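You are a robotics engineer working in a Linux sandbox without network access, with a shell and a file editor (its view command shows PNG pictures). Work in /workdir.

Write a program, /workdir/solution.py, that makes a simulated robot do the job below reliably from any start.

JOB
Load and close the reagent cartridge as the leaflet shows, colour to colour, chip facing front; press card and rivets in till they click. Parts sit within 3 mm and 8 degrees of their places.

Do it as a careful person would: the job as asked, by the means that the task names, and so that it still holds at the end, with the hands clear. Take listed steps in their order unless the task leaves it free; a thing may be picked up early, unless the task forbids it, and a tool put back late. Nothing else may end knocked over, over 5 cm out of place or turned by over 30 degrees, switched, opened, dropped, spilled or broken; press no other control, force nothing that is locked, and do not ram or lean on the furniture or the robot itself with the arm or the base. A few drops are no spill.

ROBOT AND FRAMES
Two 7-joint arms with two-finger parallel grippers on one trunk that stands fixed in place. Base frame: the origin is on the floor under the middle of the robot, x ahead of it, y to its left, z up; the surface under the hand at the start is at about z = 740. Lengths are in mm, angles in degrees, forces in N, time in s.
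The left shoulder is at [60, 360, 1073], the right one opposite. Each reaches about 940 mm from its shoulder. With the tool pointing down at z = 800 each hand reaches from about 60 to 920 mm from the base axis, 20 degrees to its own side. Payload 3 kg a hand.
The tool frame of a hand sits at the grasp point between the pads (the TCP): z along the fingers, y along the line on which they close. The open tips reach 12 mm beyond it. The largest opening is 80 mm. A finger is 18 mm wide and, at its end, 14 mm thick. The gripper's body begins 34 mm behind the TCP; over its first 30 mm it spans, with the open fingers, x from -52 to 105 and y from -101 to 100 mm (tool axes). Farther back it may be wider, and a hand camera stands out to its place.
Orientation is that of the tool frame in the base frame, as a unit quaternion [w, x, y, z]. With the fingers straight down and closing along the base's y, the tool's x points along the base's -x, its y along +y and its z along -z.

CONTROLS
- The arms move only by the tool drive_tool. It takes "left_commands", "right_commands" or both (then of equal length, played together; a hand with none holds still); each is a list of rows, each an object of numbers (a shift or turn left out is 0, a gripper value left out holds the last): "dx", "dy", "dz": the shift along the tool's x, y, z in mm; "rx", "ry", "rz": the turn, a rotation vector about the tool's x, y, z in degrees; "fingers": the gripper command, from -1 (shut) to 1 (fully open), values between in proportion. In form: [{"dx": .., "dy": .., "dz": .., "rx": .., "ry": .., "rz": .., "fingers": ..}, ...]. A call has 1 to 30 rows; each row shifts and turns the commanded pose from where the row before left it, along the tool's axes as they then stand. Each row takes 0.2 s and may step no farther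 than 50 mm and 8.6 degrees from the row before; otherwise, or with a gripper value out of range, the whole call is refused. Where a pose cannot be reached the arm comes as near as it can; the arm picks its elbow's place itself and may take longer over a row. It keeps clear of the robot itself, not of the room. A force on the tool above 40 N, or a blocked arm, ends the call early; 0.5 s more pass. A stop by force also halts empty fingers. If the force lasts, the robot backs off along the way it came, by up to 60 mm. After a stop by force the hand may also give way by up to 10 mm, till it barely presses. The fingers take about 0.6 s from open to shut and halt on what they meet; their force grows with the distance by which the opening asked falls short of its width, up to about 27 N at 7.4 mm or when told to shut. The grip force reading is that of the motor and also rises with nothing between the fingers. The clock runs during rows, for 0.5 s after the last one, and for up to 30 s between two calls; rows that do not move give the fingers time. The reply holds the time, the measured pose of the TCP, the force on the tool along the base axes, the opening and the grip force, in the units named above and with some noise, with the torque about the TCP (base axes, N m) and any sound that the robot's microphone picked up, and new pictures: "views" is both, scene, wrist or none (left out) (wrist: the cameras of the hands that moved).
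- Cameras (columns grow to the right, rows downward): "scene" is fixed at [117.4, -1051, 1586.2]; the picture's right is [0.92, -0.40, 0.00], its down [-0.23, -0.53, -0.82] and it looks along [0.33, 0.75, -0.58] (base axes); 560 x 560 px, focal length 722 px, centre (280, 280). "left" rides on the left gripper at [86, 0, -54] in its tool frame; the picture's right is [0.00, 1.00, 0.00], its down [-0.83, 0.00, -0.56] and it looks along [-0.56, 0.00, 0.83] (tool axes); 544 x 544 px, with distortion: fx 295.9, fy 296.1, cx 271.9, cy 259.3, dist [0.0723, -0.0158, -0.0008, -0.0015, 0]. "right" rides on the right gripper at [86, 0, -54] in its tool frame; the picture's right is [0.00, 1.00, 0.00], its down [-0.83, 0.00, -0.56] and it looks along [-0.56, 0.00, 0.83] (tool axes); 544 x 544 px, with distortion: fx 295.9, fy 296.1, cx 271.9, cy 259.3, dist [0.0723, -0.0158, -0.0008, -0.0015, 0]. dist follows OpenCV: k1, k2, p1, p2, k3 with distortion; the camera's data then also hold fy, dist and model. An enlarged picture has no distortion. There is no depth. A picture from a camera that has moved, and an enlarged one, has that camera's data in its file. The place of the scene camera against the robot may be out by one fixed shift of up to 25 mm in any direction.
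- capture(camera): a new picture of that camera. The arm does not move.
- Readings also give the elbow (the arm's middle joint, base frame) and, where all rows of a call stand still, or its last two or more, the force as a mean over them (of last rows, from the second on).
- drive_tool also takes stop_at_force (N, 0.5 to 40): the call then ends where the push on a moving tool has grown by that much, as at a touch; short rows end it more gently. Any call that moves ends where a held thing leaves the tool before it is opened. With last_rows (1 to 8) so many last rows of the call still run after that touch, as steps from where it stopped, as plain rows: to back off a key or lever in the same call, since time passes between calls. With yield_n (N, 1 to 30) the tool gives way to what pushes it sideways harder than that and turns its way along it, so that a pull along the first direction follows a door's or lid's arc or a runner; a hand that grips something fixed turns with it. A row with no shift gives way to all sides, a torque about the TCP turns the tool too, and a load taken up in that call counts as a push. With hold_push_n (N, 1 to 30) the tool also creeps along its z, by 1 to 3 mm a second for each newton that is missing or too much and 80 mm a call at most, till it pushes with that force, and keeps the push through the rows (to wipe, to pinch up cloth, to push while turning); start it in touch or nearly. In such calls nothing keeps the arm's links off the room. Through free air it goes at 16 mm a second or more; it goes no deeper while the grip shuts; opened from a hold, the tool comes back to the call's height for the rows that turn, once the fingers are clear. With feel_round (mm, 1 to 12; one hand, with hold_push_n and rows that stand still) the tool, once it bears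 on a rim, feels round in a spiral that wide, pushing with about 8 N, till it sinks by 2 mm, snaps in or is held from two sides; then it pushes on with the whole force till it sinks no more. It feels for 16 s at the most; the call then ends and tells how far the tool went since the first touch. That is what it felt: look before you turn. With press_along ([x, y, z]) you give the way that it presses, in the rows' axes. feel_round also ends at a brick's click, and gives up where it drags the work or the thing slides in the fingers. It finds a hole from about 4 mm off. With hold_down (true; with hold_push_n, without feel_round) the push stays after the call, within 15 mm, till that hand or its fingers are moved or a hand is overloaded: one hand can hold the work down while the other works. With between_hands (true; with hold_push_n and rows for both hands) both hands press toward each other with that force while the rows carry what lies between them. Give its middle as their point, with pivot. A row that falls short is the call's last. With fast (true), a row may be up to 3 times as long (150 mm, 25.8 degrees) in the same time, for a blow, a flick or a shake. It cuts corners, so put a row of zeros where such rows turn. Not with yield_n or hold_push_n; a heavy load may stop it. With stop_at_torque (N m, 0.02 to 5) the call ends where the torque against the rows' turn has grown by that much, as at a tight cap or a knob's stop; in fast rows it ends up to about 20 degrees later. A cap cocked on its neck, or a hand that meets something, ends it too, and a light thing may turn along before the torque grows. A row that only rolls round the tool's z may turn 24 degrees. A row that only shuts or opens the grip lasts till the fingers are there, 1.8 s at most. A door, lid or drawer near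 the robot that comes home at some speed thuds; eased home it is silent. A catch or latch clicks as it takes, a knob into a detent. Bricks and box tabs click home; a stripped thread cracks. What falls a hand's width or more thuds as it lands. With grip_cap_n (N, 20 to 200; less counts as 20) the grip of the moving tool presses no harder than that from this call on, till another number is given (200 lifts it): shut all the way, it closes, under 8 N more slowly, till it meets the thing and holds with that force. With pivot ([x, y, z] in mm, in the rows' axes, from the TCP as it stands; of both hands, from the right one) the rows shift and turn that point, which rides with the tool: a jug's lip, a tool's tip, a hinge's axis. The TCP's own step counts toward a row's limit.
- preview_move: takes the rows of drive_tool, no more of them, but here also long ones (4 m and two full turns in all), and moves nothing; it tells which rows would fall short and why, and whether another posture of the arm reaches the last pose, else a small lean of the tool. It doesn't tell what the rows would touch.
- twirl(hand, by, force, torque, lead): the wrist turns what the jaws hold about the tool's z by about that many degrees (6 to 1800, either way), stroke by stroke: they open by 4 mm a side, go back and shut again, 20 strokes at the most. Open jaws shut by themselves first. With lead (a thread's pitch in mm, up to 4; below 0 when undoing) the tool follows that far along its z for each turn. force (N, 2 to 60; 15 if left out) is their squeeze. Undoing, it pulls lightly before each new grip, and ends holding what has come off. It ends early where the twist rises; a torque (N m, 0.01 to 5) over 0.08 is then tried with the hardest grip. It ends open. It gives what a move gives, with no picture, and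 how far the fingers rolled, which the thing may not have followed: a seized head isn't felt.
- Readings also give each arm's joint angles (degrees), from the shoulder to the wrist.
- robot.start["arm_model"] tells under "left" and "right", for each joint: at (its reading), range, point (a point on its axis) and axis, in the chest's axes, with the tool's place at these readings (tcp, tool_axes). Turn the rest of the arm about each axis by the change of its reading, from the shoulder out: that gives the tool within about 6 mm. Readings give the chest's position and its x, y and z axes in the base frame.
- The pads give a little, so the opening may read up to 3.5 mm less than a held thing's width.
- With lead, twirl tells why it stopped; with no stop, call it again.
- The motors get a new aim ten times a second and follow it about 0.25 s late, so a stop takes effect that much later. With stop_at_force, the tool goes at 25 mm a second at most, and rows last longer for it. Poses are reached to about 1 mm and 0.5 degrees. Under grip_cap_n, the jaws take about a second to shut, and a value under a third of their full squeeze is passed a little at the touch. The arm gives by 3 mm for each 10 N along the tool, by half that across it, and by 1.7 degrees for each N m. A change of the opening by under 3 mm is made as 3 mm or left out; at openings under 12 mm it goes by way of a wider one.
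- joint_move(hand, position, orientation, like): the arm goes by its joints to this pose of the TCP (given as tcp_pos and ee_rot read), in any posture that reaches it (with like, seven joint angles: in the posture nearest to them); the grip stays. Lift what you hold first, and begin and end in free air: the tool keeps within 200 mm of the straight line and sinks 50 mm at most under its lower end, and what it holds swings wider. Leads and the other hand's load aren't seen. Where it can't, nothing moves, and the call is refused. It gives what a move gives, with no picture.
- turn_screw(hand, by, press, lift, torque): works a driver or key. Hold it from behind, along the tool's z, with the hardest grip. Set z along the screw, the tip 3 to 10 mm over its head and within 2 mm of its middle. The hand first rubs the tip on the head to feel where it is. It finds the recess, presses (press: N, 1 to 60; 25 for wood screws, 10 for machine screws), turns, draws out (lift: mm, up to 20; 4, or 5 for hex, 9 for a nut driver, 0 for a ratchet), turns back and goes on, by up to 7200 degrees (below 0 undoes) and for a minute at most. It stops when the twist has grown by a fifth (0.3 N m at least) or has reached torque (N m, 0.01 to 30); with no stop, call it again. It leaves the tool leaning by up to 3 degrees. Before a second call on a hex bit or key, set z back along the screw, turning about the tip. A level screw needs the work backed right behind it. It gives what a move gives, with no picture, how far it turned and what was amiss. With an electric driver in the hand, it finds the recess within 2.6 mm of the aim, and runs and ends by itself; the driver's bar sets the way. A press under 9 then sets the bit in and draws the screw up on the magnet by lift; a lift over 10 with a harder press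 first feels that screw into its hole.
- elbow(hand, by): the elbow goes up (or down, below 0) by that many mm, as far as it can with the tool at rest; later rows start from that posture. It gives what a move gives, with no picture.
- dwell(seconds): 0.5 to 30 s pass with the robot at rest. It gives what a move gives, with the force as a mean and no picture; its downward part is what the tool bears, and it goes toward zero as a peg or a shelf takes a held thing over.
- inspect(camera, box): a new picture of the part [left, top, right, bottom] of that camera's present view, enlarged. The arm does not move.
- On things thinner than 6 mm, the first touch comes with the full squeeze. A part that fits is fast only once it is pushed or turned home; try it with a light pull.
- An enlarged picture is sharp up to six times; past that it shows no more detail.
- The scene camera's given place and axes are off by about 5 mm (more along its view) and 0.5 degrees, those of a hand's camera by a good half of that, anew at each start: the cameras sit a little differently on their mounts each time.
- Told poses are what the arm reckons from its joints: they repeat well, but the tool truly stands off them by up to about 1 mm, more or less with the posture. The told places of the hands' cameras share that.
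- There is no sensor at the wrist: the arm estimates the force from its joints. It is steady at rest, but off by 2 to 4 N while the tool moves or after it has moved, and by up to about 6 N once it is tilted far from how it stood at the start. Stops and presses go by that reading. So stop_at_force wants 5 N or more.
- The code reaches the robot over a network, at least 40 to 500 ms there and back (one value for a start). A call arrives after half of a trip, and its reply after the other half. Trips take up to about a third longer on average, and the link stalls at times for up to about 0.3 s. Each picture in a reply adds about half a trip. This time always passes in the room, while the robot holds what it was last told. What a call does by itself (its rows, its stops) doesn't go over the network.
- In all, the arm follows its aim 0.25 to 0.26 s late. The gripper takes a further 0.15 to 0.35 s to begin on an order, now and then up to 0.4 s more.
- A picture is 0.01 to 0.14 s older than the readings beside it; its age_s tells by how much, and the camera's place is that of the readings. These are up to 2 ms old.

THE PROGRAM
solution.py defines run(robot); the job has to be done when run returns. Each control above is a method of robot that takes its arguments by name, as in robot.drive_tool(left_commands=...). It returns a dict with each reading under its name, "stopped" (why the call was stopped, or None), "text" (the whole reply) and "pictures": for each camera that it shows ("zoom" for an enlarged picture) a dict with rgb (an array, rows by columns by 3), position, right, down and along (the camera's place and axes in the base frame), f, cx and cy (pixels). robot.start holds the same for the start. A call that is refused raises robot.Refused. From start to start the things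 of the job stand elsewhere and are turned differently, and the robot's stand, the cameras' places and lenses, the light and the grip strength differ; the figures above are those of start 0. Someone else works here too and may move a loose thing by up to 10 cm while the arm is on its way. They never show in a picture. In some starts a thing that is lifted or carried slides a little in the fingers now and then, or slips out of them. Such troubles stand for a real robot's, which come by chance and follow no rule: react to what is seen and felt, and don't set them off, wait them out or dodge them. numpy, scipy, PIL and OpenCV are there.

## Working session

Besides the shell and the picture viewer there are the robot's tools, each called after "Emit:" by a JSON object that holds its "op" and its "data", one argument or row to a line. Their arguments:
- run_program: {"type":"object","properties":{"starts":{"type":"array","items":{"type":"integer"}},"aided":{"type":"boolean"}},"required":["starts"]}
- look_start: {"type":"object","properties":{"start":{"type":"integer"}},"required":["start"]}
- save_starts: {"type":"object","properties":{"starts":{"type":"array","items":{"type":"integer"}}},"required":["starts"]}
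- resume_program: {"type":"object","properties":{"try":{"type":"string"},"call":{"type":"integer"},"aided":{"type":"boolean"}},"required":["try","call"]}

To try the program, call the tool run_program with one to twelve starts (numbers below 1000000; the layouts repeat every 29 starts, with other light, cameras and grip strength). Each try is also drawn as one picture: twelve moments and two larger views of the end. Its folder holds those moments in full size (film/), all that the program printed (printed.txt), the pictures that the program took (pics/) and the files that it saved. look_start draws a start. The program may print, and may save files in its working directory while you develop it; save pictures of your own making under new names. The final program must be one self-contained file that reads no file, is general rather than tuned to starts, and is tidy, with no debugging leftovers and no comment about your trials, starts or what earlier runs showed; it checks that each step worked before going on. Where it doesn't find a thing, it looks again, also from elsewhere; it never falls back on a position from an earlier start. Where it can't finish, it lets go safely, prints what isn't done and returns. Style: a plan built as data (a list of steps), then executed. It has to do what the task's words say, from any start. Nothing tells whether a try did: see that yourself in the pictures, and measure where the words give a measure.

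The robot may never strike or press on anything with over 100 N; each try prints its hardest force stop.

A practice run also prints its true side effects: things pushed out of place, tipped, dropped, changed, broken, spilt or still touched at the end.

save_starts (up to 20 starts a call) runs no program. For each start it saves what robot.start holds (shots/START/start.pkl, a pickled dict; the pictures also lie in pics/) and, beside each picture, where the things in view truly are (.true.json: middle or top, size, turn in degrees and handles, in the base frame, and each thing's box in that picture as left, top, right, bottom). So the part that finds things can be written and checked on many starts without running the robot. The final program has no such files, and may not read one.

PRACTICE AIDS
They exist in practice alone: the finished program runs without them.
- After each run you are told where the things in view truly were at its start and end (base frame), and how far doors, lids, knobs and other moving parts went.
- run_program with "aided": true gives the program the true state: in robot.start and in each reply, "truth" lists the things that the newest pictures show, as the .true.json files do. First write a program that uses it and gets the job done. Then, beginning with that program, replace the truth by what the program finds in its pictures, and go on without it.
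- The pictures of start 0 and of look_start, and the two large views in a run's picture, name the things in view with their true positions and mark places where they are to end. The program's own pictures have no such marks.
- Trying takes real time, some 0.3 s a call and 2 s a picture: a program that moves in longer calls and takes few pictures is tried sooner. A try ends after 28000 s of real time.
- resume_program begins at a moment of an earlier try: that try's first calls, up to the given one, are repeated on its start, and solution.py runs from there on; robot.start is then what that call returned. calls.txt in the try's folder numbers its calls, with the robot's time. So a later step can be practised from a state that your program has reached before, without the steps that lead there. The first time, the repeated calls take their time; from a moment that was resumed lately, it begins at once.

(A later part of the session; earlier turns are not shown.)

Emit:
{"op": "run_program", "data": {
  "starts": [1,4,5,8,11,14,16,18,20,28]
}}

```text
start 1: the program ran to its end; ended at 1242 s after 568 calls; force stops 0; side effects: none; picture: runs/023_start1/film.png
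truly, at the start (base frame, mm): red reagent vial middle [587.0, -434.0, 767.0], turned -107.0 degrees; orange reagent vial middle [668.0, -287.0, 775.0], turned 115.0 degrees; yellow reagent vial middle [741.0, -258.0, 775.0], turned 163.0 degrees; green reagent vial middle [651.0, -389.0, 775.0], turned -165.0 degrees; blue reagent vial middle [576.0, -239.0, 777.0], turned -95.0 degrees; purple reagent vial middle [656.0, -437.0, 767.0], turned 28.0 degrees; pink reagent vial middle [514.0, -442.0, 767.0], turned -49.0 degrees; brown reagent vial middle [614.0, -284.0, 777.0], turned -95.0 degrees; teal buffer tank middle [751.0, 256.0, 775.0], turned -127.0 degrees; black buffer tank middle [784.0, 99.0, 775.0], turned -9.0 degrees; cream buffer tank middle [598.0, 316.0, 754.0], turned 94.0 degrees; white pooled library tube middle [606.0, 122.0, 772.0], turned -95.0 degrees; cartridge cover middle [545.0, -54.0, 760.0], turned -95.0 degrees; green chip card middle [613.0, 207.0, 766.0], turned -95.0 degrees; push rivet middle [639.0, 212.0, 756.0], turned -63.0 degrees; push rivet middle [570.0, 223.0, 756.0], turned -37.0 degrees
truly, at the end (base frame, mm): red reagent vial middle [712.0, -79.0, 780.0], turned -24.0 degrees; orange reagent vial middle [710.0, -107.0, 780.0], turned -102.0 degrees; yellow reagent vial middle [708.0, -135.0, 780.0], turned -55.0 degrees; green reagent vial middle [705.0, -163.0, 780.0], turned 12.0 degrees; blue reagent vial middle [658.0, -74.0, 780.0], turned 38.0 degrees; purple reagent vial middle [656.0, -102.0, 780.0], turned -1.0 degrees; pink reagent vial middle [653.0, -130.0, 780.0], turned -37.0 degrees; brown reagent vial middle [651.0, -158.0, 780.0], turned -64.0 degrees; teal buffer tank middle [708.0, 27.0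, 780.0], turned -95.0 degrees; black buffer tank middle [706.0, -6.0, 780.0], turned 85.0 degrees; cream buffer tank middle [703.0, -40.0, 780.0], turned -95.0 degrees; white pooled library tube middle [658.0, 26.0, 785.0], turned -64.0 degrees; cartridge cover middle [686.0, -65.0, 821.0], turned -95.0 degrees; green chip card middle [652.0, -20.0, 786.0], turned -95.0 degrees; push rivet middle [737.0, 52.0, 813.0], turned 61.0 degrees; push rivet middle [648.0, -183.0, 813.0], turned -149.0 degrees
Done: find the cartridge.
Done: find the parts.
Done: clear the space behind the cartridge.
Done: load the tanks.
Done: load the back row of vials.
Done: load the front row of vials.
Done: press in the card and load the tube.
Done: check the load.
Done: put on the cover.
Trying again: a move was stopped in row 15 (left hand): the held thing left the tool.
Trying again: a move was stopped in row 12 (right hand): the held thing left the tool.
Done: press in the rivets.
Done: check the cover and the rivets.
Done: take the hands away.

start 4: the program ran to its end; ended at 1132 s after 544 calls; force stops 0; side effects: none; picture: runs/023_start4/film.png
truly, at the start (base frame, mm): red reagent vial middle [624.0, -527.0, 748.0], turned 154.0 degrees; orange reagent vial middle [564.0, -377.0, 777.0], turned -96.0 degrees; yellow reagent vial middle [716.0, -347.0, 775.0], turned 56.0 degrees; green reagent vial middle [668.0, -399.0, 775.0], turned 179.0 degrees; blue reagent vial middle [751.0, -267.0, 775.0], turned -105.0 degrees; purple reagent vial middle [640.0, -567.0, 748.0], turned -168.0 degrees; pink reagent vial middle [485.0, -514.0, 767.0], turned -68.0 degrees; brown reagent vial middle [679.0, -347.0, 775.0], turned -49.0 degrees; teal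 buffer tank middle [652.0, 116.0, 775.0], turned 177.0 degrees; black buffer tank middle [777.0, 19.0, 775.0], turned 143.0 degrees; cream buffer tank middle [599.0, 210.0, 772.0], turned 4.0 degrees; white pooled library tube middle [604.0, 25.0, 772.0], turned -96.0 degrees; cartridge cover middle [540.0, -149.0, 760.0], turned -96.0 degrees; green chip card middle [612.0, 110.0, 766.0], turned -96.0 degrees; push rivet middle [500.0, 120.0, 757.0], turned -128.0 degrees; push rivet middle [770.0, 194.0, 748.0], turned 120.0 degrees
truly, at the end (base frame, mm): red reagent vial middle [708.0, -177.0, 780.0], turned -67.0 degrees; orange reagent vial middle [705.0, -205.0, 780.0], turned -67.0 degrees; yellow reagent vial middle [702.0, -233.0, 780.0], turned -19.0 degrees; green reagent vial middle [700.0, -261.0, 780.0], turned -102.0 degrees; blue reagent vial middle [654.0, -172.0, 780.0], turned 72.0 degrees; purple reagent vial middle [652.0, -200.0, 780.0], turned -45.0 degrees; pink reagent vial middle [649.0, -227.0, 780.0], turned -11.0 degrees; brown reagent vial middle [646.0, -255.0, 780.0], turned -58.0 degrees; teal buffer tank middle [705.0, -70.0, 780.0], turned 84.0 degrees; black buffer tank middle [702.0, -105.0, 780.0], turned 85.0 degrees; cream buffer tank middle [698.0, -138.0, 780.0], turned -96.0 degrees; white pooled library tube middle [655.0, -72.0, 785.0], turned 100.0 degrees; cartridge cover middle [682.0, -163.0, 821.0], turned -95.0 degrees; green chip card middle [649.0, -117.0, 786.0], turned -96.0 degrees; push rivet middle [734.0, -46.0, 813.0], turned 96.0 degrees; push rivet middle [698.0, -286.0, 813.0], turned 35.0 degrees
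Done: find the cartridge.
Done: find the parts.
Done: clear the space behind the cartridge.
Done: load the tanks.
Done: load the back row of vials.
Done: load the front row of vials.
Done: press in the card and load the tube.
Done: check the load.
Done: put on the cover.
Done: press in the rivets.
Done: check the cover and the rivets.
Done: take the hands away.

start 5: the program ran to its end; ended at 1009 s after 487 calls; force stops 0; side effects: none; picture: runs/023_start5/film.png
truly, at the start (base frame, mm): red reagent vial middle [710.0, -373.0, 775.0], turned 42.0 degrees; orange reagent vial middle [682.0, -207.0, 775.0], turned 123.0 degrees; yellow reagent vial middle [740.0, -269.0, 775.0], turned -46.0 degrees; green reagent vial middle [671.0, -301.0, 775.0], turned -46.0 degrees; blue reagent vial middle [602.0, -216.0, 777.0], turned -93.0 degrees; purple reagent vial middle [565.0, -314.0, 775.0], turned -141.0 degrees; pink reagent vial middle [524.0, -388.0, 767.0], turned 164.0 degrees; brown reagent vial middle [765.0, -202.0, 775.0], turned -65.0 degrees; teal buffer tank middle [786.0, 204.0, 775.0], turned 21.0 degrees; black buffer tank middle [835.0, 126.0, 754.0], turned 62.0 degrees; cream buffer tank middle [629.0, 336.0, 767.0], turned -66.0 degrees; white pooled library tube middle [598.0, 156.0, 770.0], turned -92.0 degrees; cartridge cover middle [565.0, -32.0, 760.0], turned -93.0 degrees; green chip card middle [626.0, 230.0, 766.0], turned -93.0 degrees; push rivet middle [799.0, 336.0, 748.0], turned -16.0 degrees; push rivet middle [523.0, 333.0, 749.0], turned -17.0 degrees
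truly, at the end (base frame, mm): brown reagent vial middle [676.0, -134.0, 780.0], turned -23.0 degrees; teal buffer tank middle [727.0, 54.0, 780.0], turned -93.0 degrees; black buffer tank middle [725.0, 20.0, 780.0], turned 87.0 degrees; cream buffer tank middle [723.0, -15.0, 780.0], turned -93.0 degrees; white pooled library tube middle [677.0, 50.0, 785.0], turned -75.0 degrees; cartridge cover middle [707.0, -40.0, 821.0], turned -93.0 degrees; green chip card middle [672.0, 4.0, 786.0], turned -93.0 degrees; push rivet middle [729.0, -162.0, 813.0], turned 140.0 degrees; push rivet middle [754.0, 79.0, 813.0], turned 99.0 degrees; push rivet middle [516.0, 168.0, 756.0], turned 10.0 degrees; push rivet middle [673.0, -159.0, 813.0], turned 91.0 degrees
Done: find the cartridge.
Done: find the parts.
Done: clear the space behind the cartridge.
Done: load the tanks.
Done: load the back row of vials.
Done: load the front row of vials.
Done: press in the card and load the tube.
Done: check the load.
Done: put on the cover.
Trying again: a move was stopped in row 20 (left hand): the held thing left the tool.
Trying again: the fingers met something on their way to the front left rivet.
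Trying again: no grip fits on the front left rivet.
Trying again: no grip fits on the front left rivet.
Trying again: no grip fits on the front left rivet.
Trying again: no grip fits on the front left rivet.
Trying again: no grip fits on the front left rivet.
Trying again: no grip fits on the front left rivet.
Trying again: no grip fits on the front left rivet.
Trying again: no grip fits on the front left rivet.
Trying again: no grip fits on the front left rivet.
Trying again: no grip fits on the front left rivet.
Trying again: no grip fits on the front left rivet.
Trying again: no grip fits on the front left rivet.
Stopped: the front left rivet is not in its seat. Not done: press in the rivets; check the cover and the rivets; take the hands away.

start 8: the program ran to its end; ended at 1045 s after 515 calls; force stops 0; side effects: none; picture: runs/023_start8/film.png
truly, at the start (base frame, mm): red reagent vial middle [513.0, -737.0, 775.0], turned 57.0 degrees; orange reagent vial middle [629.0, -622.0, 775.0], turned -125.0 degrees; yellow reagent vial middle [695.0, -668.0, 775.0], turned 40.0 degrees; green reagent vial middle [531.0, -860.0, 767.0], turned -55.0 degrees; blue reagent vial middle [627.0, -673.0, 775.0], turned -62.0 degrees; purple reagent vial middle [648.0, -721.0, 775.0], turned -33.0 degrees; pink reagent vial middle [584.0, -813.0, 767.0], turned 78.0 degrees; brown reagent vial middle [587.0, -684.0, 777.0], turned -92.0 degrees; teal buffer tank middle [598.0, -73.0, 767.0], turned 100.0 degrees; black buffer tank middle [765.0, -177.0, 772.0], turned 72.0 degrees; cream buffer tank middle [709.0, -67.0, 767.0], turned 19.0 degrees; white pooled library tube middle [596.0, -310.0, 770.0], turned -13.0 degrees; cartridge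 cover middle [508.0, -456.0, 760.0], turned -92.0 degrees; green chip card middle [566.0, -193.0, 766.0], turned -92.0 degrees; push rivet middle [672.0, -156.0, 756.0], turned 24.0 degrees; push rivet middle [516.0, -100.0, 748.0], turned -120.0 degrees
truly, at the end (base frame, mm): red reagent vial middle [677.0, -475.0, 780.0], turned 127.0 degrees; orange reagent vial middle [676.0, -503.0, 780.0], turned -137.0 degrees; yellow reagent vial middle [675.0, -531.0, 780.0], turned 78.0 degrees; green reagent vial middle [674.0, -559.0, 780.0], turned 15.0 degrees; blue reagent vial middle [623.0, -473.0, 780.0], turned -98.0 degrees; purple reagent vial middle [622.0, -501.0, 780.0], turned 73.0 degrees; pink reagent vial middle [621.0, -529.0, 780.0], turned -118.0 degrees; brown reagent vial middle [620.0, -557.0, 780.0], turned -30.0 degrees; teal buffer tank middle [669.0, -368.0, 780.0], turned 88.0 degrees; black buffer tank middle [667.0, -402.0, 780.0], turned 87.0 degrees; cream buffer tank middle [666.0, -436.0, 780.0], turned 88.0 degrees; white pooled library tube middle [619.0, -372.0, 785.0], turned 50.0 degrees; cartridge cover middle [651.0, -461.0, 821.0], turned -92.0 degrees; green chip card middle [615.0, -418.0, 786.0], turned -93.0 degrees; push rivet middle [616.0, -339.0, 813.0], turned 68.0 degrees; push rivet middle [618.0, -582.0, 813.0], turned -107.0 degrees
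Done: find the cartridge.
Done: find the parts.
Done: clear the space behind the cartridge.
Trying again: the teal tank does not show where it should be.
Trying again: a move was stopped in row 11 (right hand): the held thing left the tool.
Done: load the tanks.
Trying again: a move was stopped in row 11 (right hand): the held thing left the tool.
Done: load the back row of vials.
Done: load the front row of vials.
Done: press in the card and load the tube.
Done: check the load.
Done: put on the cover.
Done: press in the rivets.
Done: check the cover and the rivets.
Done: take the hands away.

start 11: the program ran to its end; ended at 1670 s after 707 calls; force stops 0; side effects: none; picture: runs/023_start11/film.png
truly, at the start (base frame, mm): red reagent vial middle [577.0, -215.0, 767.0], turned 2.0 degrees; orange reagent vial middle [686.0, -46.0, 775.0], turned -37.0 degrees; yellow reagent vial middle [633.0, -12.0, 777.0], turned -92.0 degrees; green reagent vial middle [671.0, -81.0, 775.0], turned 107.0 degrees; blue reagent vial middle [771.0, 34.0, 775.0], turned 123.0 degrees; purple reagent vial middle [680.0, -190.0, 767.0], turned -178.0 degrees; pink reagent vial middle [657.0, -225.0, 767.0], turned 51.0 degrees; brown reagent vial middle [725.0, -15.0, 775.0], turned 132.0 degrees; teal buffer tank middle [770.0, 408.0, 775.0], turned -72.0 degrees; black buffer tank middle [838.0, 491.0, 767.0], turned -129.0 degrees; cream buffer tank middle [626.0, 589.0, 767.0], turned -160.0 degrees; white pooled library tube middle [606.0, 352.0, 772.0], turned -92.0 degrees; cartridge cover middle [552.0, 174.0, 760.0], turned -92.0 degrees; green chip card middle [609.0, 437.0, 766.0], turned -92.0 degrees; push rivet middle [531.0, 553.0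, 749.0], turned 3.0 degrees; push rivet middle [571.0, 427.0, 756.0], turned 83.0 degrees
truly, at the end (base frame, mm): red reagent vial middle [721.0, 154.0, 780.0], turned 138.0 degrees; orange reagent vial middle [720.0, 126.0, 780.0], turned -160.0 degrees; yellow reagent vial middle [719.0, 98.0, 780.0], turned -152.0 degrees; green reagent vial middle [718.0, 70.0, 780.0], turned 161.0 degrees; blue reagent vial middle [668.0, 157.0, 780.0], turned -163.0 degrees; purple reagent vial middle [667.0, 129.0, 780.0], turned -109.0 degrees; pink reagent vial middle [665.0, 101.0, 780.0], turned 136.0 degrees; brown reagent vial middle [665.0, 73.0, 780.0], turned -145.0 degrees; teal buffer tank middle [712.0, 261.0, 780.0], turned -92.0 degrees; black buffer tank middle [711.0, 227.0, 780.0], turned -92.0 degrees; cream buffer tank middle [710.0, 193.0, 780.0], turned 88.0 degrees; white pooled library tube middle [662.0, 257.0, 785.0], turned -47.0 degrees; cartridge cover middle [695.0, 168.0, 821.0], turned -92.0 degrees; green chip card middle [659.0, 211.0, 786.0], turned -92.0 degrees; push rivet middle [662.0, 48.0, 813.0], turned -151.0 degrees; push rivet middle [660.0, 290.0, 813.0], turned 16.0 degrees
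Done: find the cartridge.
Done: find the parts.
Done: clear the space behind the cartridge.
Done: load the tanks.
Done: load the back row of vials.
Done: load the front row of vials.
Done: press in the card and load the tube.
Done: check the load.
Done: put on the cover.
Trying again: the right hand cannot reach its place.
Trying again: the right hand cannot reach its place.
Trying again: the right hand cannot reach its place.
Done: press in the rivets.
Done: check the cover and the rivets.
Done: take the hands away.

start 14: the program ran to its end; ended at 1465 s after 608 calls; force stops 0; side effects: none; picture: runs/023_start14/film.png
truly, at the start (base frame, mm): red reagent vial middle [589.0, -370.0, 767.0], turned 35.0 degrees; orange reagent vial middle [716.0, -238.0, 775.0], turned -120.0 degrees; yellow reagent vial middle [785.0, -202.0, 775.0], turned -83.0 degrees; green reagent vial middle [694.0, -409.0, 767.0], turned -94.0 degrees; blue reagent vial middle [623.0, -190.0, 777.0], turned -87.0 degrees; purple reagent vial middle [635.0, -357.0, 767.0], turned -174.0 degrees; pink reagent vial middle [768.0, -370.0, 748.0], turned -170.0 degrees; brown reagent vial middle [727.0, -177.0, 775.0], turned 150.0 degrees; teal buffer tank middle [670.0, 381.0, 754.0], turned -162.0 degrees; black buffer tank middle [772.0, 222.0, 775.0], turned -75.0 degrees; cream buffer tank middle [755.0, 376.0, 754.0], turned 62.0 degrees; white pooled library tube middle [608.0, 171.0, 772.0], turned -87.0 degrees; cartridge cover middle [569.0, -11.0, 760.0], turned -87.0 degrees; green chip card middle [604.0, 256.0, 766.0], turned -87.0 degrees; push rivet middle [546.0, 372.0, 748.0], turned -175.0 degrees; push rivet middle [560.0, 289.0, 757.0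], turned 124.0 degrees
truly, at the end (base frame, mm): red reagent vial middle [740.0, -15.0, 780.0], turned 96.0 degrees; orange reagent vial middle [741.0, -43.0, 780.0], turned -75.0 degrees; yellow reagent vial middle [742.0, -71.0, 780.0], turned -173.0 degrees; green reagent vial middle [743.0, -99.0, 780.0], turned -65.0 degrees; blue reagent vial middle [685.0, -18.0, 780.0], turned -89.0 degrees; purple reagent vial middle [687.0, -46.0, 780.0], turned -157.0 degrees; pink reagent vial middle [688.0, -74.0, 780.0], turned -136.0 degrees; brown reagent vial middle [689.0, -102.0, 780.0], turned -163.0 degrees; teal buffer tank middle [721.0, 90.0, 780.0], turned 92.0 degrees; black buffer tank middle [724.0, 56.0, 780.0], turned -87.0 degrees; cream buffer tank middle [725.0, 22.0, 780.0], turned 93.0 degrees; white pooled library tube middle [672.0, 82.0, 785.0], turned -87.0 degrees; cartridge cover middle [712.0, -5.0, 821.0], turned -87.0 degrees; green chip card middle [672.0, 36.0, 786.0], turned -87.0 degrees; push rivet middle [689.0, -127.0, 813.0], turned -70.0 degrees; push rivet middle [746.0, 118.0, 813.0], turned 78.0 degrees
Done: find the cartridge.
Done: find the parts.
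Done: clear the space behind the cartridge.
Done: load the tanks.
Done: load the back row of vials.
Done: load the front row of vials.
Done: press in the card and load the tube.
Done: check the load.
Done: put on the cover.
Done: press in the rivets.
Done: check the cover and the rivets.
Done: take the hands away.

start 16: the program ran to its end; ended at 404 s after 161 calls; force stops 0; side effects: none; picture: runs/023_start16/film.png
truly, at the start (base frame, mm): red reagent vial middle [520.0, -604.0, 748.0], turned 155.0 degrees; orange reagent vial middle [637.0, -434.0, 775.0], turned -147.0 degrees; yellow reagent vial middle [706.0, -377.0, 775.0], turned 25.0 degrees; green reagent vial middle [640.0, -491.0, 775.0], turned -179.0 degrees; blue reagent vial middle [553.0, -380.0, 777.0], turned -96.0 degrees; purple reagent vial middle [572.0, -566.0, 767.0], turned -112.0 degrees; pink reagent vial middle [543.0, -566.0, 748.0], turned 4.0 degrees; brown reagent vial middle [650.0, -398.0, 775.0], turned 177.0 degrees; teal buffer tank middle [682.0, 56.0, 775.0], turned 2.0 degrees; black buffer tank middle [823.0, 60.0, 767.0], turned -176.0 degrees; cream buffer tank middle [762.0, 111.0, 775.0], turned 98.0 degrees; white pooled library tube middle [652.0, -9.0, 770.0], turned 143.0 degrees; cartridge cover middle [526.0, -194.0, 760.0], turned -96.0 degrees; green chip card middle [600.0, 64.0, 766.0], turned -96.0 degrees; push rivet middle [574.0, 59.0, 757.0], turned 97.0 degrees; push rivet middle [569.0, 93.0, 757.0], turned -27.0 degrees
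truly, at the end (base frame, mm): red reagent vial middle [520.0, -604.0, 748.0], turned 155.0 degrees; orange reagent vial middle [637.0, -434.0, 775.0], turned -147.0 degrees; green reagent vial middle [640.0, -491.0, 775.0], turned -179.0 degrees; blue reagent vial middle [553.0, -380.0, 777.0], turned -96.0 degrees; purple reagent vial middle [572.0, -566.0, 767.0], turned -112.0 degrees; pink reagent vial middle [543.0, -566.0, 748.0], turned 4.0 degrees; teal buffer tank middle [692.0, -118.0, 780.0], turned -96.0 degrees; black buffer tank middle [902.0, 39.0, 754.0], turned -129.0 degrees; cream buffer tank middle [684.0, -186.0, 780.0], turned -96.0 degrees; white pooled library tube middle [652.0, -9.0, 770.0], turned 143.0 degrees; cartridge cover middle [526.0, -194.0, 760.0], turned -96.0 degrees; green chip card middle [600.0, 64.0, 766.0], turned -96.0 degrees; push rivet middle [574.0, 59.0, 757.0], turned 97.0 degrees; push rivet middle [569.0, 93.0, 757.0], turned -27.0 degrees; push rivet middle [461.0, 30.0, 750.0], turned -121.0 degrees; push rivet middle [445.0, -81.0, 752.0], turned -31.0 degrees
Done: find the cartridge.
Done: find the parts.
Done: clear the space behind the cartridge.
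Trying again: a move was stopped in row 4 (left hand): the held thing left the tool.
Trying again: no grip fits on the black tank.
Trying again: no grip fits on the black tank.
Trying again: no grip fits on the black tank.
Trying again: no grip fits on the black tank.
Trying again: no grip fits on the black tank.
Trying again: no grip fits on the black tank.
Trying again: no grip fits on the black tank.
Trying again: no grip fits on the black tank.
Trying again: no grip fits on the black tank.
Trying again: no grip fits on the black tank.
Trying again: no grip fits on the black tank.
Trying again: no grip fits on the black tank.
Trying again: no grip fits on the black tank.
Trying again: no grip fits on the black tank.
Trying again: no grip fits on the black tank.
Stopped: the black tank is not in its seat. Not done: load the tanks; load the back row of vials; load the front row of vials; press in the card and load the tube; check the load; put on the cover; press in the rivets; check the cover and the rivets; take the hands away.

start 18: the program ran to its end; ended at 838 s after 408 calls; force stops 0; side effects: none; picture: runs/023_start18/film.png
truly, at the start (base frame, mm): red reagent vial middle [565.0, -423.0, 767.0], turned 176.0 degrees; orange reagent vial middle [751.0, -180.0, 775.0], turned -179.0 degrees; yellow reagent vial middle [654.0, -227.0, 775.0], turned -2.0 degrees; green reagent vial middle [650.0, -387.0, 767.0], turned -7.0 degrees; blue reagent vial middle [687.0, -245.0, 775.0], turned 93.0 degrees; purple reagent vial middle [526.0, -415.0, 767.0], turned -22.0 degrees; pink reagent vial middle [505.0, -380.0, 767.0], turned 176.0 degrees; brown reagent vial middle [616.0, -245.0, 777.0], turned -92.0 degrees; teal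 buffer tank middle [632.0, 392.0, 767.0], turned 14.0 degrees; black buffer tank middle [681.0, 207.0, 775.0], turned 24.0 degrees; cream buffer tank middle [689.0, 303.0, 775.0], turned 7.0 degrees; white pooled library tube middle [623.0, 166.0, 770.0], turned 80.0 degrees; cartridge cover middle [522.0, -26.0, 760.0], turned 82.0 degrees; green chip card middle [595.0, 245.0, 766.0], turned -92.0 degrees; push rivet middle [751.0, 250.0, 756.0], turned 160.0 degrees; push rivet middle [547.0, 354.0, 749.0], turned -137.0 degrees
truly, at the end (base frame, mm): red reagent vial middle [705.0, -36.0, 780.0], turned -118.0 degrees; orange reagent vial middle [704.0, -64.0, 780.0], turned -75.0 degrees; yellow reagent vial middle [703.0, -91.0, 780.0], turned 124.0 degrees; green reagent vial middle [702.0, -120.0, 780.0], turned 77.0 degrees; blue reagent vial middle [651.0, -34.0, 780.0], turned 55.0 degrees; purple reagent vial middle [650.0, -62.0, 780.0], turned -56.0 degrees; pink reagent vial middle [649.0, -89.0, 780.0], turned -84.0 degrees; brown reagent vial middle [648.0, -118.0, 780.0], turned -91.0 degrees; teal buffer tank middle [695.0, 71.0, 780.0], turned 88.0 degrees; black buffer tank middle [695.0, 37.0, 780.0], turned 88.0 degrees; cream buffer tank middle [694.0, 3.0, 780.0], turned 88.0 degrees; white pooled library tube middle [646.0, 67.0, 785.0], turned 108.0 degrees; cartridge cover middle [522.0, -26.0, 760.0], turned 82.0 degrees; green chip card middle [607.0, 238.0, 757.0], turned 88.0 degrees; push rivet middle [750.0, 248.0, 757.0], turned -111.0 degrees; push rivet middle [547.0, 354.0, 749.0], turned -137.0 degrees
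Done: find the cartridge.
Done: find the parts.
Done: clear the space behind the cartridge.
Done: load the tanks.
Done: load the back row of vials.
Done: load the front row of vials.
Trying again: a move was stopped in row 8 (left hand): the held thing left the tool.
Trying again: the chip card has shifted.
Trying again: the chip card has shifted.
Trying again: the chip card has shifted.
Trying again: the chip card has shifted.
Trying again: the chip card has shifted.
Trying again: the fingers are 0 mm apart where the chip card should be between them.
Stopped: the chip card is not in its seat. Not done: press in the card and load the tube; check the load; put on the cover; press in the rivets; check the cover and the rivets; take the hands away.

start 20: the program ran to its end; ended at 1109 s after 531 calls; force stops 0; side effects: none; picture: runs/023_start20/film.png
truly, at the start (base frame, mm): red reagent vial middle [613.0, -373.0, 767.0], turned 5.0 degrees; orange reagent vial middle [693.0, -205.0, 775.0], turned -130.0 degrees; yellow reagent vial middle [752.0, -124.0, 775.0], turned 109.0 degrees; green reagent vial middle [556.0, -383.0, 767.0], turned 162.0 degrees; blue reagent vial middle [681.0, -161.0, 775.0], turned -171.0 degrees; purple reagent vial middle [651.0, -395.0, 767.0], turned 110.0 degrees; pink reagent vial middle [725.0, -271.0, 775.0], turned -128.0 degrees; brown reagent vial middle [628.0, -225.0, 777.0], turned -88.0 degrees; teal buffer tank middle [670.0, 419.0, 767.0], turned -120.0 degrees; black buffer tank middle [682.0, 177.0, 775.0], turned 156.0 degrees; cream buffer tank middle [726.0, 300.0, 775.0], turned 57.0 degrees; white pooled library tube middle [614.0, 184.0, 770.0], turned -176.0 degrees; cartridge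 cover middle [530.0, -5.0, 760.0], turned -88.0 degrees; green chip card middle [566.0, 262.0, 766.0], turned -88.0 degrees; push rivet middle [491.0, 368.0, 749.0], turned -35.0 degrees; push rivet middle [454.0, 236.0, 756.0], turned -62.0 degrees
truly, at the end (base frame, mm): red reagent vial middle [701.0, -10.0, 780.0], turned -8.0 degrees; orange reagent vial middle [702.0, -38.0, 780.0], turned -175.0 degrees; yellow reagent vial middle [703.0, -66.0, 780.0], turned -28.0 degrees; green reagent vial middle [705.0, -94.0, 780.0], turned 149.0 degrees; blue reagent vial middle [647.0, -12.0, 780.0], turned 140.0 degrees; purple reagent vial middle [648.0, -40.0, 780.0], turned 168.0 degrees; pink reagent vial middle [649.0, -67.0, 780.0], turned -58.0 degrees; brown reagent vial middle [651.0, -96.0, 780.0], turned 179.0 degrees; teal buffer tank middle [684.0, 96.0, 780.0], turned 92.0 degrees; black buffer tank middle [685.0, 61.0, 780.0], turned 92.0 degrees; cream buffer tank middle [687.0, 28.0, 780.0], turned -88.0 degrees; white pooled library tube middle [634.0, 88.0, 785.0], turned 102.0 degrees; cartridge cover middle [674.0, 2.0, 821.0], turned -88.0 degrees; green chip card middle [634.0, 42.0, 786.0], turned -88.0 degrees; push rivet middle [706.0, -119.0, 813.0], turned -61.0 degrees; push rivet middle [708.0, 124.0, 813.0], turned 67.0 degrees
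Done: find the cartridge.
Done: find the parts.
Done: clear the space behind the cartridge.
Done: load the tanks.
Done: load the back row of vials.
Done: load the front row of vials.
Trying again: the chip card did not go where it should.
Done: press in the card and load the tube.
Done: check the load.
Done: put on the cover.
Done: press in the rivets.
Done: check the cover and the rivets.
Done: take the hands away.

start 28: the program ran to its end; ended at 1197 s after 569 calls; force stops 0; side effects: none; picture: runs/023_start28/film.png
truly, at the start (base frame, mm): red reagent vial middle [695.0, -738.0, 775.0], turned -47.0 degrees; orange reagent vial middle [719.0, -622.0, 775.0], turned -89.0 degrees; yellow reagent vial middle [674.0, -628.0, 775.0], turned -106.0 degrees; green reagent vial middle [654.0, -767.0, 775.0], turned -105.0 degrees; blue reagent vial middle [577.0, -621.0, 777.0], turned -89.0 degrees; purple reagent vial middle [554.0, -803.0, 767.0], turned -77.0 degrees; pink reagent vial middle [579.0, -705.0, 777.0], turned -89.0 degrees; brown reagent vial middle [785.0, -541.0, 748.0], turned 90.0 degrees; teal buffer tank middle [495.0, -20.0, 767.0], turned -34.0 degrees; black buffer tank middle [745.0, -228.0, 775.0], turned -11.0 degrees; cream buffer tank middle [652.0, -69.0, 771.0], turned -17.0 degrees; white pooled library tube middle [603.0, -288.0, 770.0], turned -106.0 degrees; cartridge cover middle [529.0, -440.0, 760.0], turned -89.0 degrees; green chip card middle [572.0, -174.0, 766.0], turned -89.0 degrees; push rivet middle [720.0, -142.0, 757.0], turned 41.0 degrees; push rivet middle [517.0, -78.0, 752.0], turned 85.0 degrees
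truly, at the end (base frame, mm): red reagent vial middle [695.0, -738.0, 775.0], turned -47.0 degrees; orange reagent vial middle [719.0, -622.0, 775.0], turned -89.0 degrees; yellow reagent vial middle [674.0, -628.0, 775.0], turned -106.0 degrees; green reagent vial middle [654.0, -767.0, 775.0], turned -105.0 degrees; blue reagent vial middle [577.0, -621.0, 777.0], turned -89.0 degrees; purple reagent vial middle [554.0, -803.0, 767.0], turned -77.0 degrees; pink reagent vial middle [579.0, -705.0, 777.0], turned -89.0 degrees; brown reagent vial middle [648.0, -199.0, 756.0], turned -71.0 degrees; teal buffer tank middle [684.0, -343.0, 780.0], turned -89.0 degrees; black buffer tank middle [584.0, 1.0, 767.0], turned -60.0 degrees; cream buffer tank middle [684.0, -411.0, 780.0], turned 91.0 degrees; white pooled library tube middle [603.0, -288.0, 770.0], turned -106.0 degrees; cartridge cover middle [529.0, -440.0, 760.0], turned -89.0 degrees; green chip card middle [572.0, -174.0, 766.0], turned -89.0 degrees; push rivet middle [720.0, -142.0, 757.0], turned 41.0 degrees; push rivet middle [517.0, -78.0, 752.0], turned 85.0 degrees
Done: find the cartridge.
Done: find the parts.
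Done: clear the space behind the cartridge.
Trying again: the fingers are 0 mm apart where the teal tank should be between them.
Trying again: a move was stopped in row 3 (right hand): the held thing left the tool.
Trying again: a move was stopped in row 1 (right hand): the held thing left the tool.
Trying again: the right hand cannot reach its place.
Trying again: the right hand cannot reach its place.
Trying again: the right hand cannot reach its place.
Stopped: the black tank is not in its seat. Not done: load the tanks; load the back row of vials; load the front row of vials; press in the card and load the tube; check the load; put on the cover; press in the rivets; check the cover and the rivets; take the hands away.
```

```bash
cd /workdir && cat > dev/tr.sh <<'E'
#!/bin/bash
# tr.sh run from to [pattern]
awk -v a=$2 -v b=$3 '$1>=a && $1<=b' /workdir/runs/$1/trace.txt | grep -v "carry_out TROUBLE" | grep "${4:-.}" | sed 's/  */ /g; s/\[ /[/g; s/ \]/]/g; s/\([0-9][0-9]\)\.[0-9]*/\1/g; s/ ([0-9]*s)//; s/hold_push_n/push/; s/the force on the tool changed by as much/touch/'"; s/'//g" | cut -c1-${W:-150}
E
chmod +x dev/tr.sh; grep -h "\. \[.*left the tool" runs/023_*/trace.txt | sed 's/  */ /g' | cut -c1-60; echo; echo 28; dev/tr.sh 023_start28 0 330 "MOVE\|TROUBLE\|find_parts\|DRAG\|calib\|replan\|unwind\|REFUS" | head -44
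```

```text
 496 . ['aim'] {} [ 26.2 -137.6 112.3] F [-1.3, -0.4, 0.6] w
 510 . ['aim'] {} [ -3.6 -156.1 94.1] F [-0.2, 1.6, 0.3] w 0
 109 . ['aim'] {} [-299.9 129.3 145.6] F [-1.3, -0.5, 1.8] w
 257 . ['aim'] {} [-140.6 -63.3 111.7] F [-0.3, 0.1, 0.7] w 
 297 . ['lower'] {} [-42.9 -36.2 83.8] F [1.2, 1.4, 1.3] w 0
 158 . ['aim'] {} [-386.7 -86.6 131.6] F [0.7, -0.3, -0.7] w
 189 . ['aim'] {} [-208.7 78.1 81. ] F [-0.3, -1.8, 0.0] w 3
 377 . ['aim'] {} [116.9 -74.3 111.5] F [-2.8, -0.4, -1.9] w
 108 . ['aim'] {} [-97.9 28.2 131.4] F [-1.6, 1.1, 0.3] w 47
 209 . ['aim'] {} [137.4 40.2 131.3] F [-0.4, -0.3, 0.3] w 1

28
 11 calibrate right CARTRIDGE 0.91 [670 -438 747] -89 [4. 1.2 4.3]
 23 calibrate left FIXTURES 0.95 [669 -438 748] -89 [-0.7 -1.2 0.8]
 72 find_parts 24 pics; [(back right rivet, None)] doubt [chip card]
 120 find_parts 22 pics; [(back right rivet, [-362 -147 17] t179)] doubt []
 120 MOVE brown vial right c22 grip 9 tilt 11 11 from [104 85 0.2] t88 to [-249 6. 7.9] t88
 138 find_parts 2 pics; [(brown vial, [-248 6.6 8.1] t89)] doubt []
 138 MOVE teal tank right c0.8 grip 0 tilt 0 0 from [-421 -168 -7.9] t0.2 SEAT
 145 pick TROUBLE the fingers are 0 mm apart where the teal tank should be between them
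 150 find_parts 2 pics; [(teal tank, [-387 -85 -9.1] t0.4)] doubt []
 150 MOVE teal tank right c1.3 grip 0 tilt 0 0 from [-387 -85 -7.8] t0.4 SEAT
 158 aim TROUBLE a move was stopped in row 3 (right hand): the held thing left the tool
 166 find_parts 2 pics; [(teal tank, [-390 -91 -8.6] t0.2)] doubt []
 166 MOVE teal tank right c2.4 grip 1 tilt 20 20 from [-390 -91 -7.9] t0.2 SEAT
 181 MOVE black tank right c0.8 grip 0 tilt 0 0 from [-209 78 0.] t0.1 SEAT
 189 aim TROUBLE a move was stopped in row 1 (right hand): the held thing left the tool
 197 find_parts 2 pics; [(black tank, [-208 88 5.] t89)] doubt []
 197 MOVE cream tank right c0.8 grip 0 tilt 8 0 from [-365 -13 -3.5] t8.4 SEAT
 206 replan c0.0 SEAT
 214 MOVE black tank right c21 grip 14 tilt 0 0 from [-208 88 6.1] t89 to [-438 19 5.9] t90
 231 find_parts 2 pics; [(black tank, [-438 18 5.7] t90)] doubt []
 231 MOVE black tank right c21 grip 12 tilt 20 20 from [-438 18 6.2] t90 to [382 39 6.1] t90
 246 find_parts 0 pics; [(black tank, None)] doubt []
 256 find_parts 3 pics; [(black tank, [381 39 5.4] t89)] doubt []
 256 MOVE black tank right c21 grip 12 tilt 20 20 from [381 39 6.] t89 to [382 39 6.1] t90
 270 find_parts 0 pics; [(black tank, None)] doubt []
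 280 find_parts 2 pics; [(black tank, [381 40 5.] t88)] doubt [black tank]
 284 MOVE black tank right c21 grip 12 tilt 20 20 from [382 40 6.] t89 to [382 39 6.1] t90
 288 pick TROUBLE the right hand cannot reach its place
 289 MOVE black tank right c21 grip 12 tilt 20 20 from [382 40 6.] t89 to [382 39 6.1] t90
 303 find_parts 0 pics; [(black tank, None)] doubt []
 313 find_parts 3 pics; [(black tank, [382 40 5.1] t89)] doubt []
 313 MOVE black tank right c21 grip 12 tilt 20 20 from [382 40 6.1] t89 to [382 39 6.1] t90
 316 pick TROUBLE the right hand cannot reach its place
 317 MOVE black tank right c23 grip 12 tilt 20 20 from [382 40 6.1] t89 to [382 39 6.1] t90
 330 find_parts 0 pics; [(black tank, None)] doubt []
```

```bash
cd /workdir && echo 5; dev/tr.sh 023_start5 360 500 "MOVE\|TROUBLE\|find_parts\|DRAG\|replan\|pick" | head -14; echo 18;  dev/tr.sh 023_start18 250 345 "MOVE\|TROUBLE\|find_parts\|DRAG\|replan\|sure\|CARD\|card" | head -24; echo 11; dev/tr.sh 023_start11 330 710 "MOVE\|TROUBLE\|find_parts\|DRAG\|replan\|unwind\|drag" | head -40; grep -c unwind runs/023*/trace.txt | tr '\n' ' ' | sed 's/runs.023_start//g; s/.trace.txt//g'
```

```text
5
 369 MOVE front right rivet left c3.4 grip 4 tilt 20 70 from [-226 -201 8.4] t89 SEAT
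 377 aim TROUBLE a move was stopped in row 20 (left hand): the held thing left the tool
 382 find_parts 2 pics; [(front right rivet, [55 -116 7.8] t89)] doubt []
 382 MOVE back right rivet left c7.1 grip 4 tilt 20 20 from [-393 74 0.4] t90 to [-51 -189 8.5] t90
 400 find_parts 2 pics; [(back right rivet, [-53 -190 7.8] t89)] doubt []
 400 MOVE back right rivet right c2.2 grip 4 tilt 20 70 from [-53 -190 8.4] t89 SEAT
 428 MOVE front right rivet right c8.0 grip 10 tilt 20 20 from [55 -116 8.4] t89 to [-64 -168 8.5] t90
 447 find_parts 2 pics; [(front right rivet, [-64 -169 7.9] t89)] doubt []
 447 MOVE front right rivet right c1.7 grip 4 tilt 20 70 from [-64 -169 8.3] t89 SEAT
 475 MOVE front left rivet right c9.8 grip 22 tilt 0 0 from [-209 -205 8.5] t90 to [67 -149 8.5] t90
 481 . [pick] {} [-196 -205 29] F [-2.4, -1.2, 0.6] w 30 touch
 481 pick TROUBLE the fingers met something on their way to the front left rivet
 486 find_parts 2 pics; [(front left rivet, [-209 -204 8.9] t90)] doubt []
18
 252 fit spot_check CARD shown 0.57 q 0.88 [0.4 0.2 -0.] [-0.2 0. -0.8]
 257 aim TROUBLE a move was stopped in row 8 (left hand): the held thing left the tool
 262 find_parts 2 pics; [(chip card, [-94 19 63] t89)] doubt [chip card]
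 266 sure [(22, 0.56), (19, 0.54), (8, 0.43), (-1, 0.37)]
 266 MOVE library tube left c1.9 grip 0 tilt 0 0 from [-187 -63 0.] t0.3 SEAT
 275 fit measure_seat CARTRIDGE shown 0.10 q 0.79 [-0.2 0.5 -0.] [-0. -0. -0.]
 281 DRAG chip card left c1.8 [-93 -16 64] t95 [-143 -18 64] t95
 284 fit spot_check CARD shown 1.00 q 0.59 [0.4 1.4 0.] [0.1 -0. -0.8]
 291 find_parts 2 pics; [(chip card, [-94 -15 62] t88)] doubt [chip card]
 295 sure [(19, 0.54), (15, 0.5), (8, 0.43), (3, 0.4)]
 295 DRAG chip card left c1.0 [-93 21 61] t89 [-87 7.3 61] t89
 298 fit spot_check CARD shown 0.95 q 0.59 [-4.1 5.2 -0.1] [0.1 -0.1 -1.2]
 298 drag TROUBLE the chip card has shifted
 299 DRAG chip card left c1.3 [-97 27 61] t89 [-90 12 61] t89
 302 fit spot_check CARD shown 1.00 q 0.74 [4.4 -3.3 0.] [-0.1 0.1 0.9]
 302 drag TROUBLE the chip card has shifted
 303 DRAG chip card left c1.0 [-93 23 61] t89 [-92 7.8 61] t89
 306 fit spot_check CARD shown 0.93 q 0.74 [-4.7 3.1 -0.1] [0.1 0. 0.3]
 306 drag TROUBLE the chip card has shifted
 307 DRAG chip card left c1.3 [-98 26 61] t89 [-91 12 61] t89
 310 fit spot_check CARD shown 1.00 q 0.74 [4.4 -3.1 0.] [-0.1 0.2 -0.3]
 310 drag TROUBLE the chip card has shifted
 311 DRAG chip card left c1.0 [-93 23 61] t89 [-93 7.8 61] t89
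 314 fit spot_check CARD shown 1.00 q 0.60 [0.3 2.3 -0.] [0. -0.1 1.1]
11
 340 aim TROUBLE the right hand cannot reach its place
 352 find_parts 0 pics; [(back right rivet, None)] doubt []
 374 find_parts 6 pics; [(back right rivet, [-195 -232 -2.8] t89)] doubt []
 374 MOVE back right rivet right c4.3 grip 3 tilt 29 60 from [-195 -232 0.3] t89 SEAT
 386 aim TROUBLE the right hand cannot reach its place
 398 find_parts 0 pics; [(back right rivet, None)] doubt []
 420 find_parts 6 pics; [(back right rivet, [-193 -232 -0.3] t88)] doubt []
 420 MOVE back right rivet right c5.7 grip 3 tilt 29 60 from [-193 -232 0.2] t88 SEAT
 432 aim TROUBLE the right hand cannot reach its place
 444 find_parts 0 pics; [(back right rivet, None)] doubt []
 466 find_parts 6 pics; [(back right rivet, None)] doubt []
 516 find_parts 30 pics; [(back right rivet, None)] doubt []
 568 find_parts 34 pics; [(back right rivet, [-193 -232 -4.5] t87)] doubt []
 568 MOVE back right rivet left c4.5 grip 4 tilt 18 70 from [-193 -232 -0.1] t87 SEAT
 595 MOVE back left rivet right c7.2 grip 4 tilt 20 20 from [-129 -218 8.5] t90 to [55 -148 8.4] t90
 614 find_parts 2 pics; [(back left rivet, [55 -148 7.5] t89)] doubt []
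 614 MOVE back left rivet left c2.2 grip 4 tilt 19 70 from [55 -148 8.3] t89 SEAT
 642 DRAG front left rivet left c3.1 [-265 -139 8.5] t90 [-259 -124 8.5] t90
 646 . [drag] {} [-251 -128 29] F [0.6, -1.9, 1.9] w 0.0 touch
 647 . [drag] {push: 7.0} [-246 -112 31] F [1.6, 0.1, 7.8] w 0.0 
 653 find_parts 2 pics; [(front left rivet, [-270 -122 8.7] t90)] doubt []
 653 MOVE front left rivet left c8.9 grip 17 tilt 0 0 from [-270 -122 8.5] t90 to [-47 -181 8.4] t90
 669 unwind left [-77 30 92 140 -42 50 -145] [15 -1 0 142 0 39 -175]
 673 find_parts 2 pics; [(front left rivet, [-47 -182 8.3] t89)] doubt []
 673 MOVE front left rivet left c1.7 grip 4 tilt 20 70 from [-47 -182 8.3] t89 SEAT
1:1 11:1 14:2 16:1 18:1 20:1 28:1 4:0 5:1 8:0 
```

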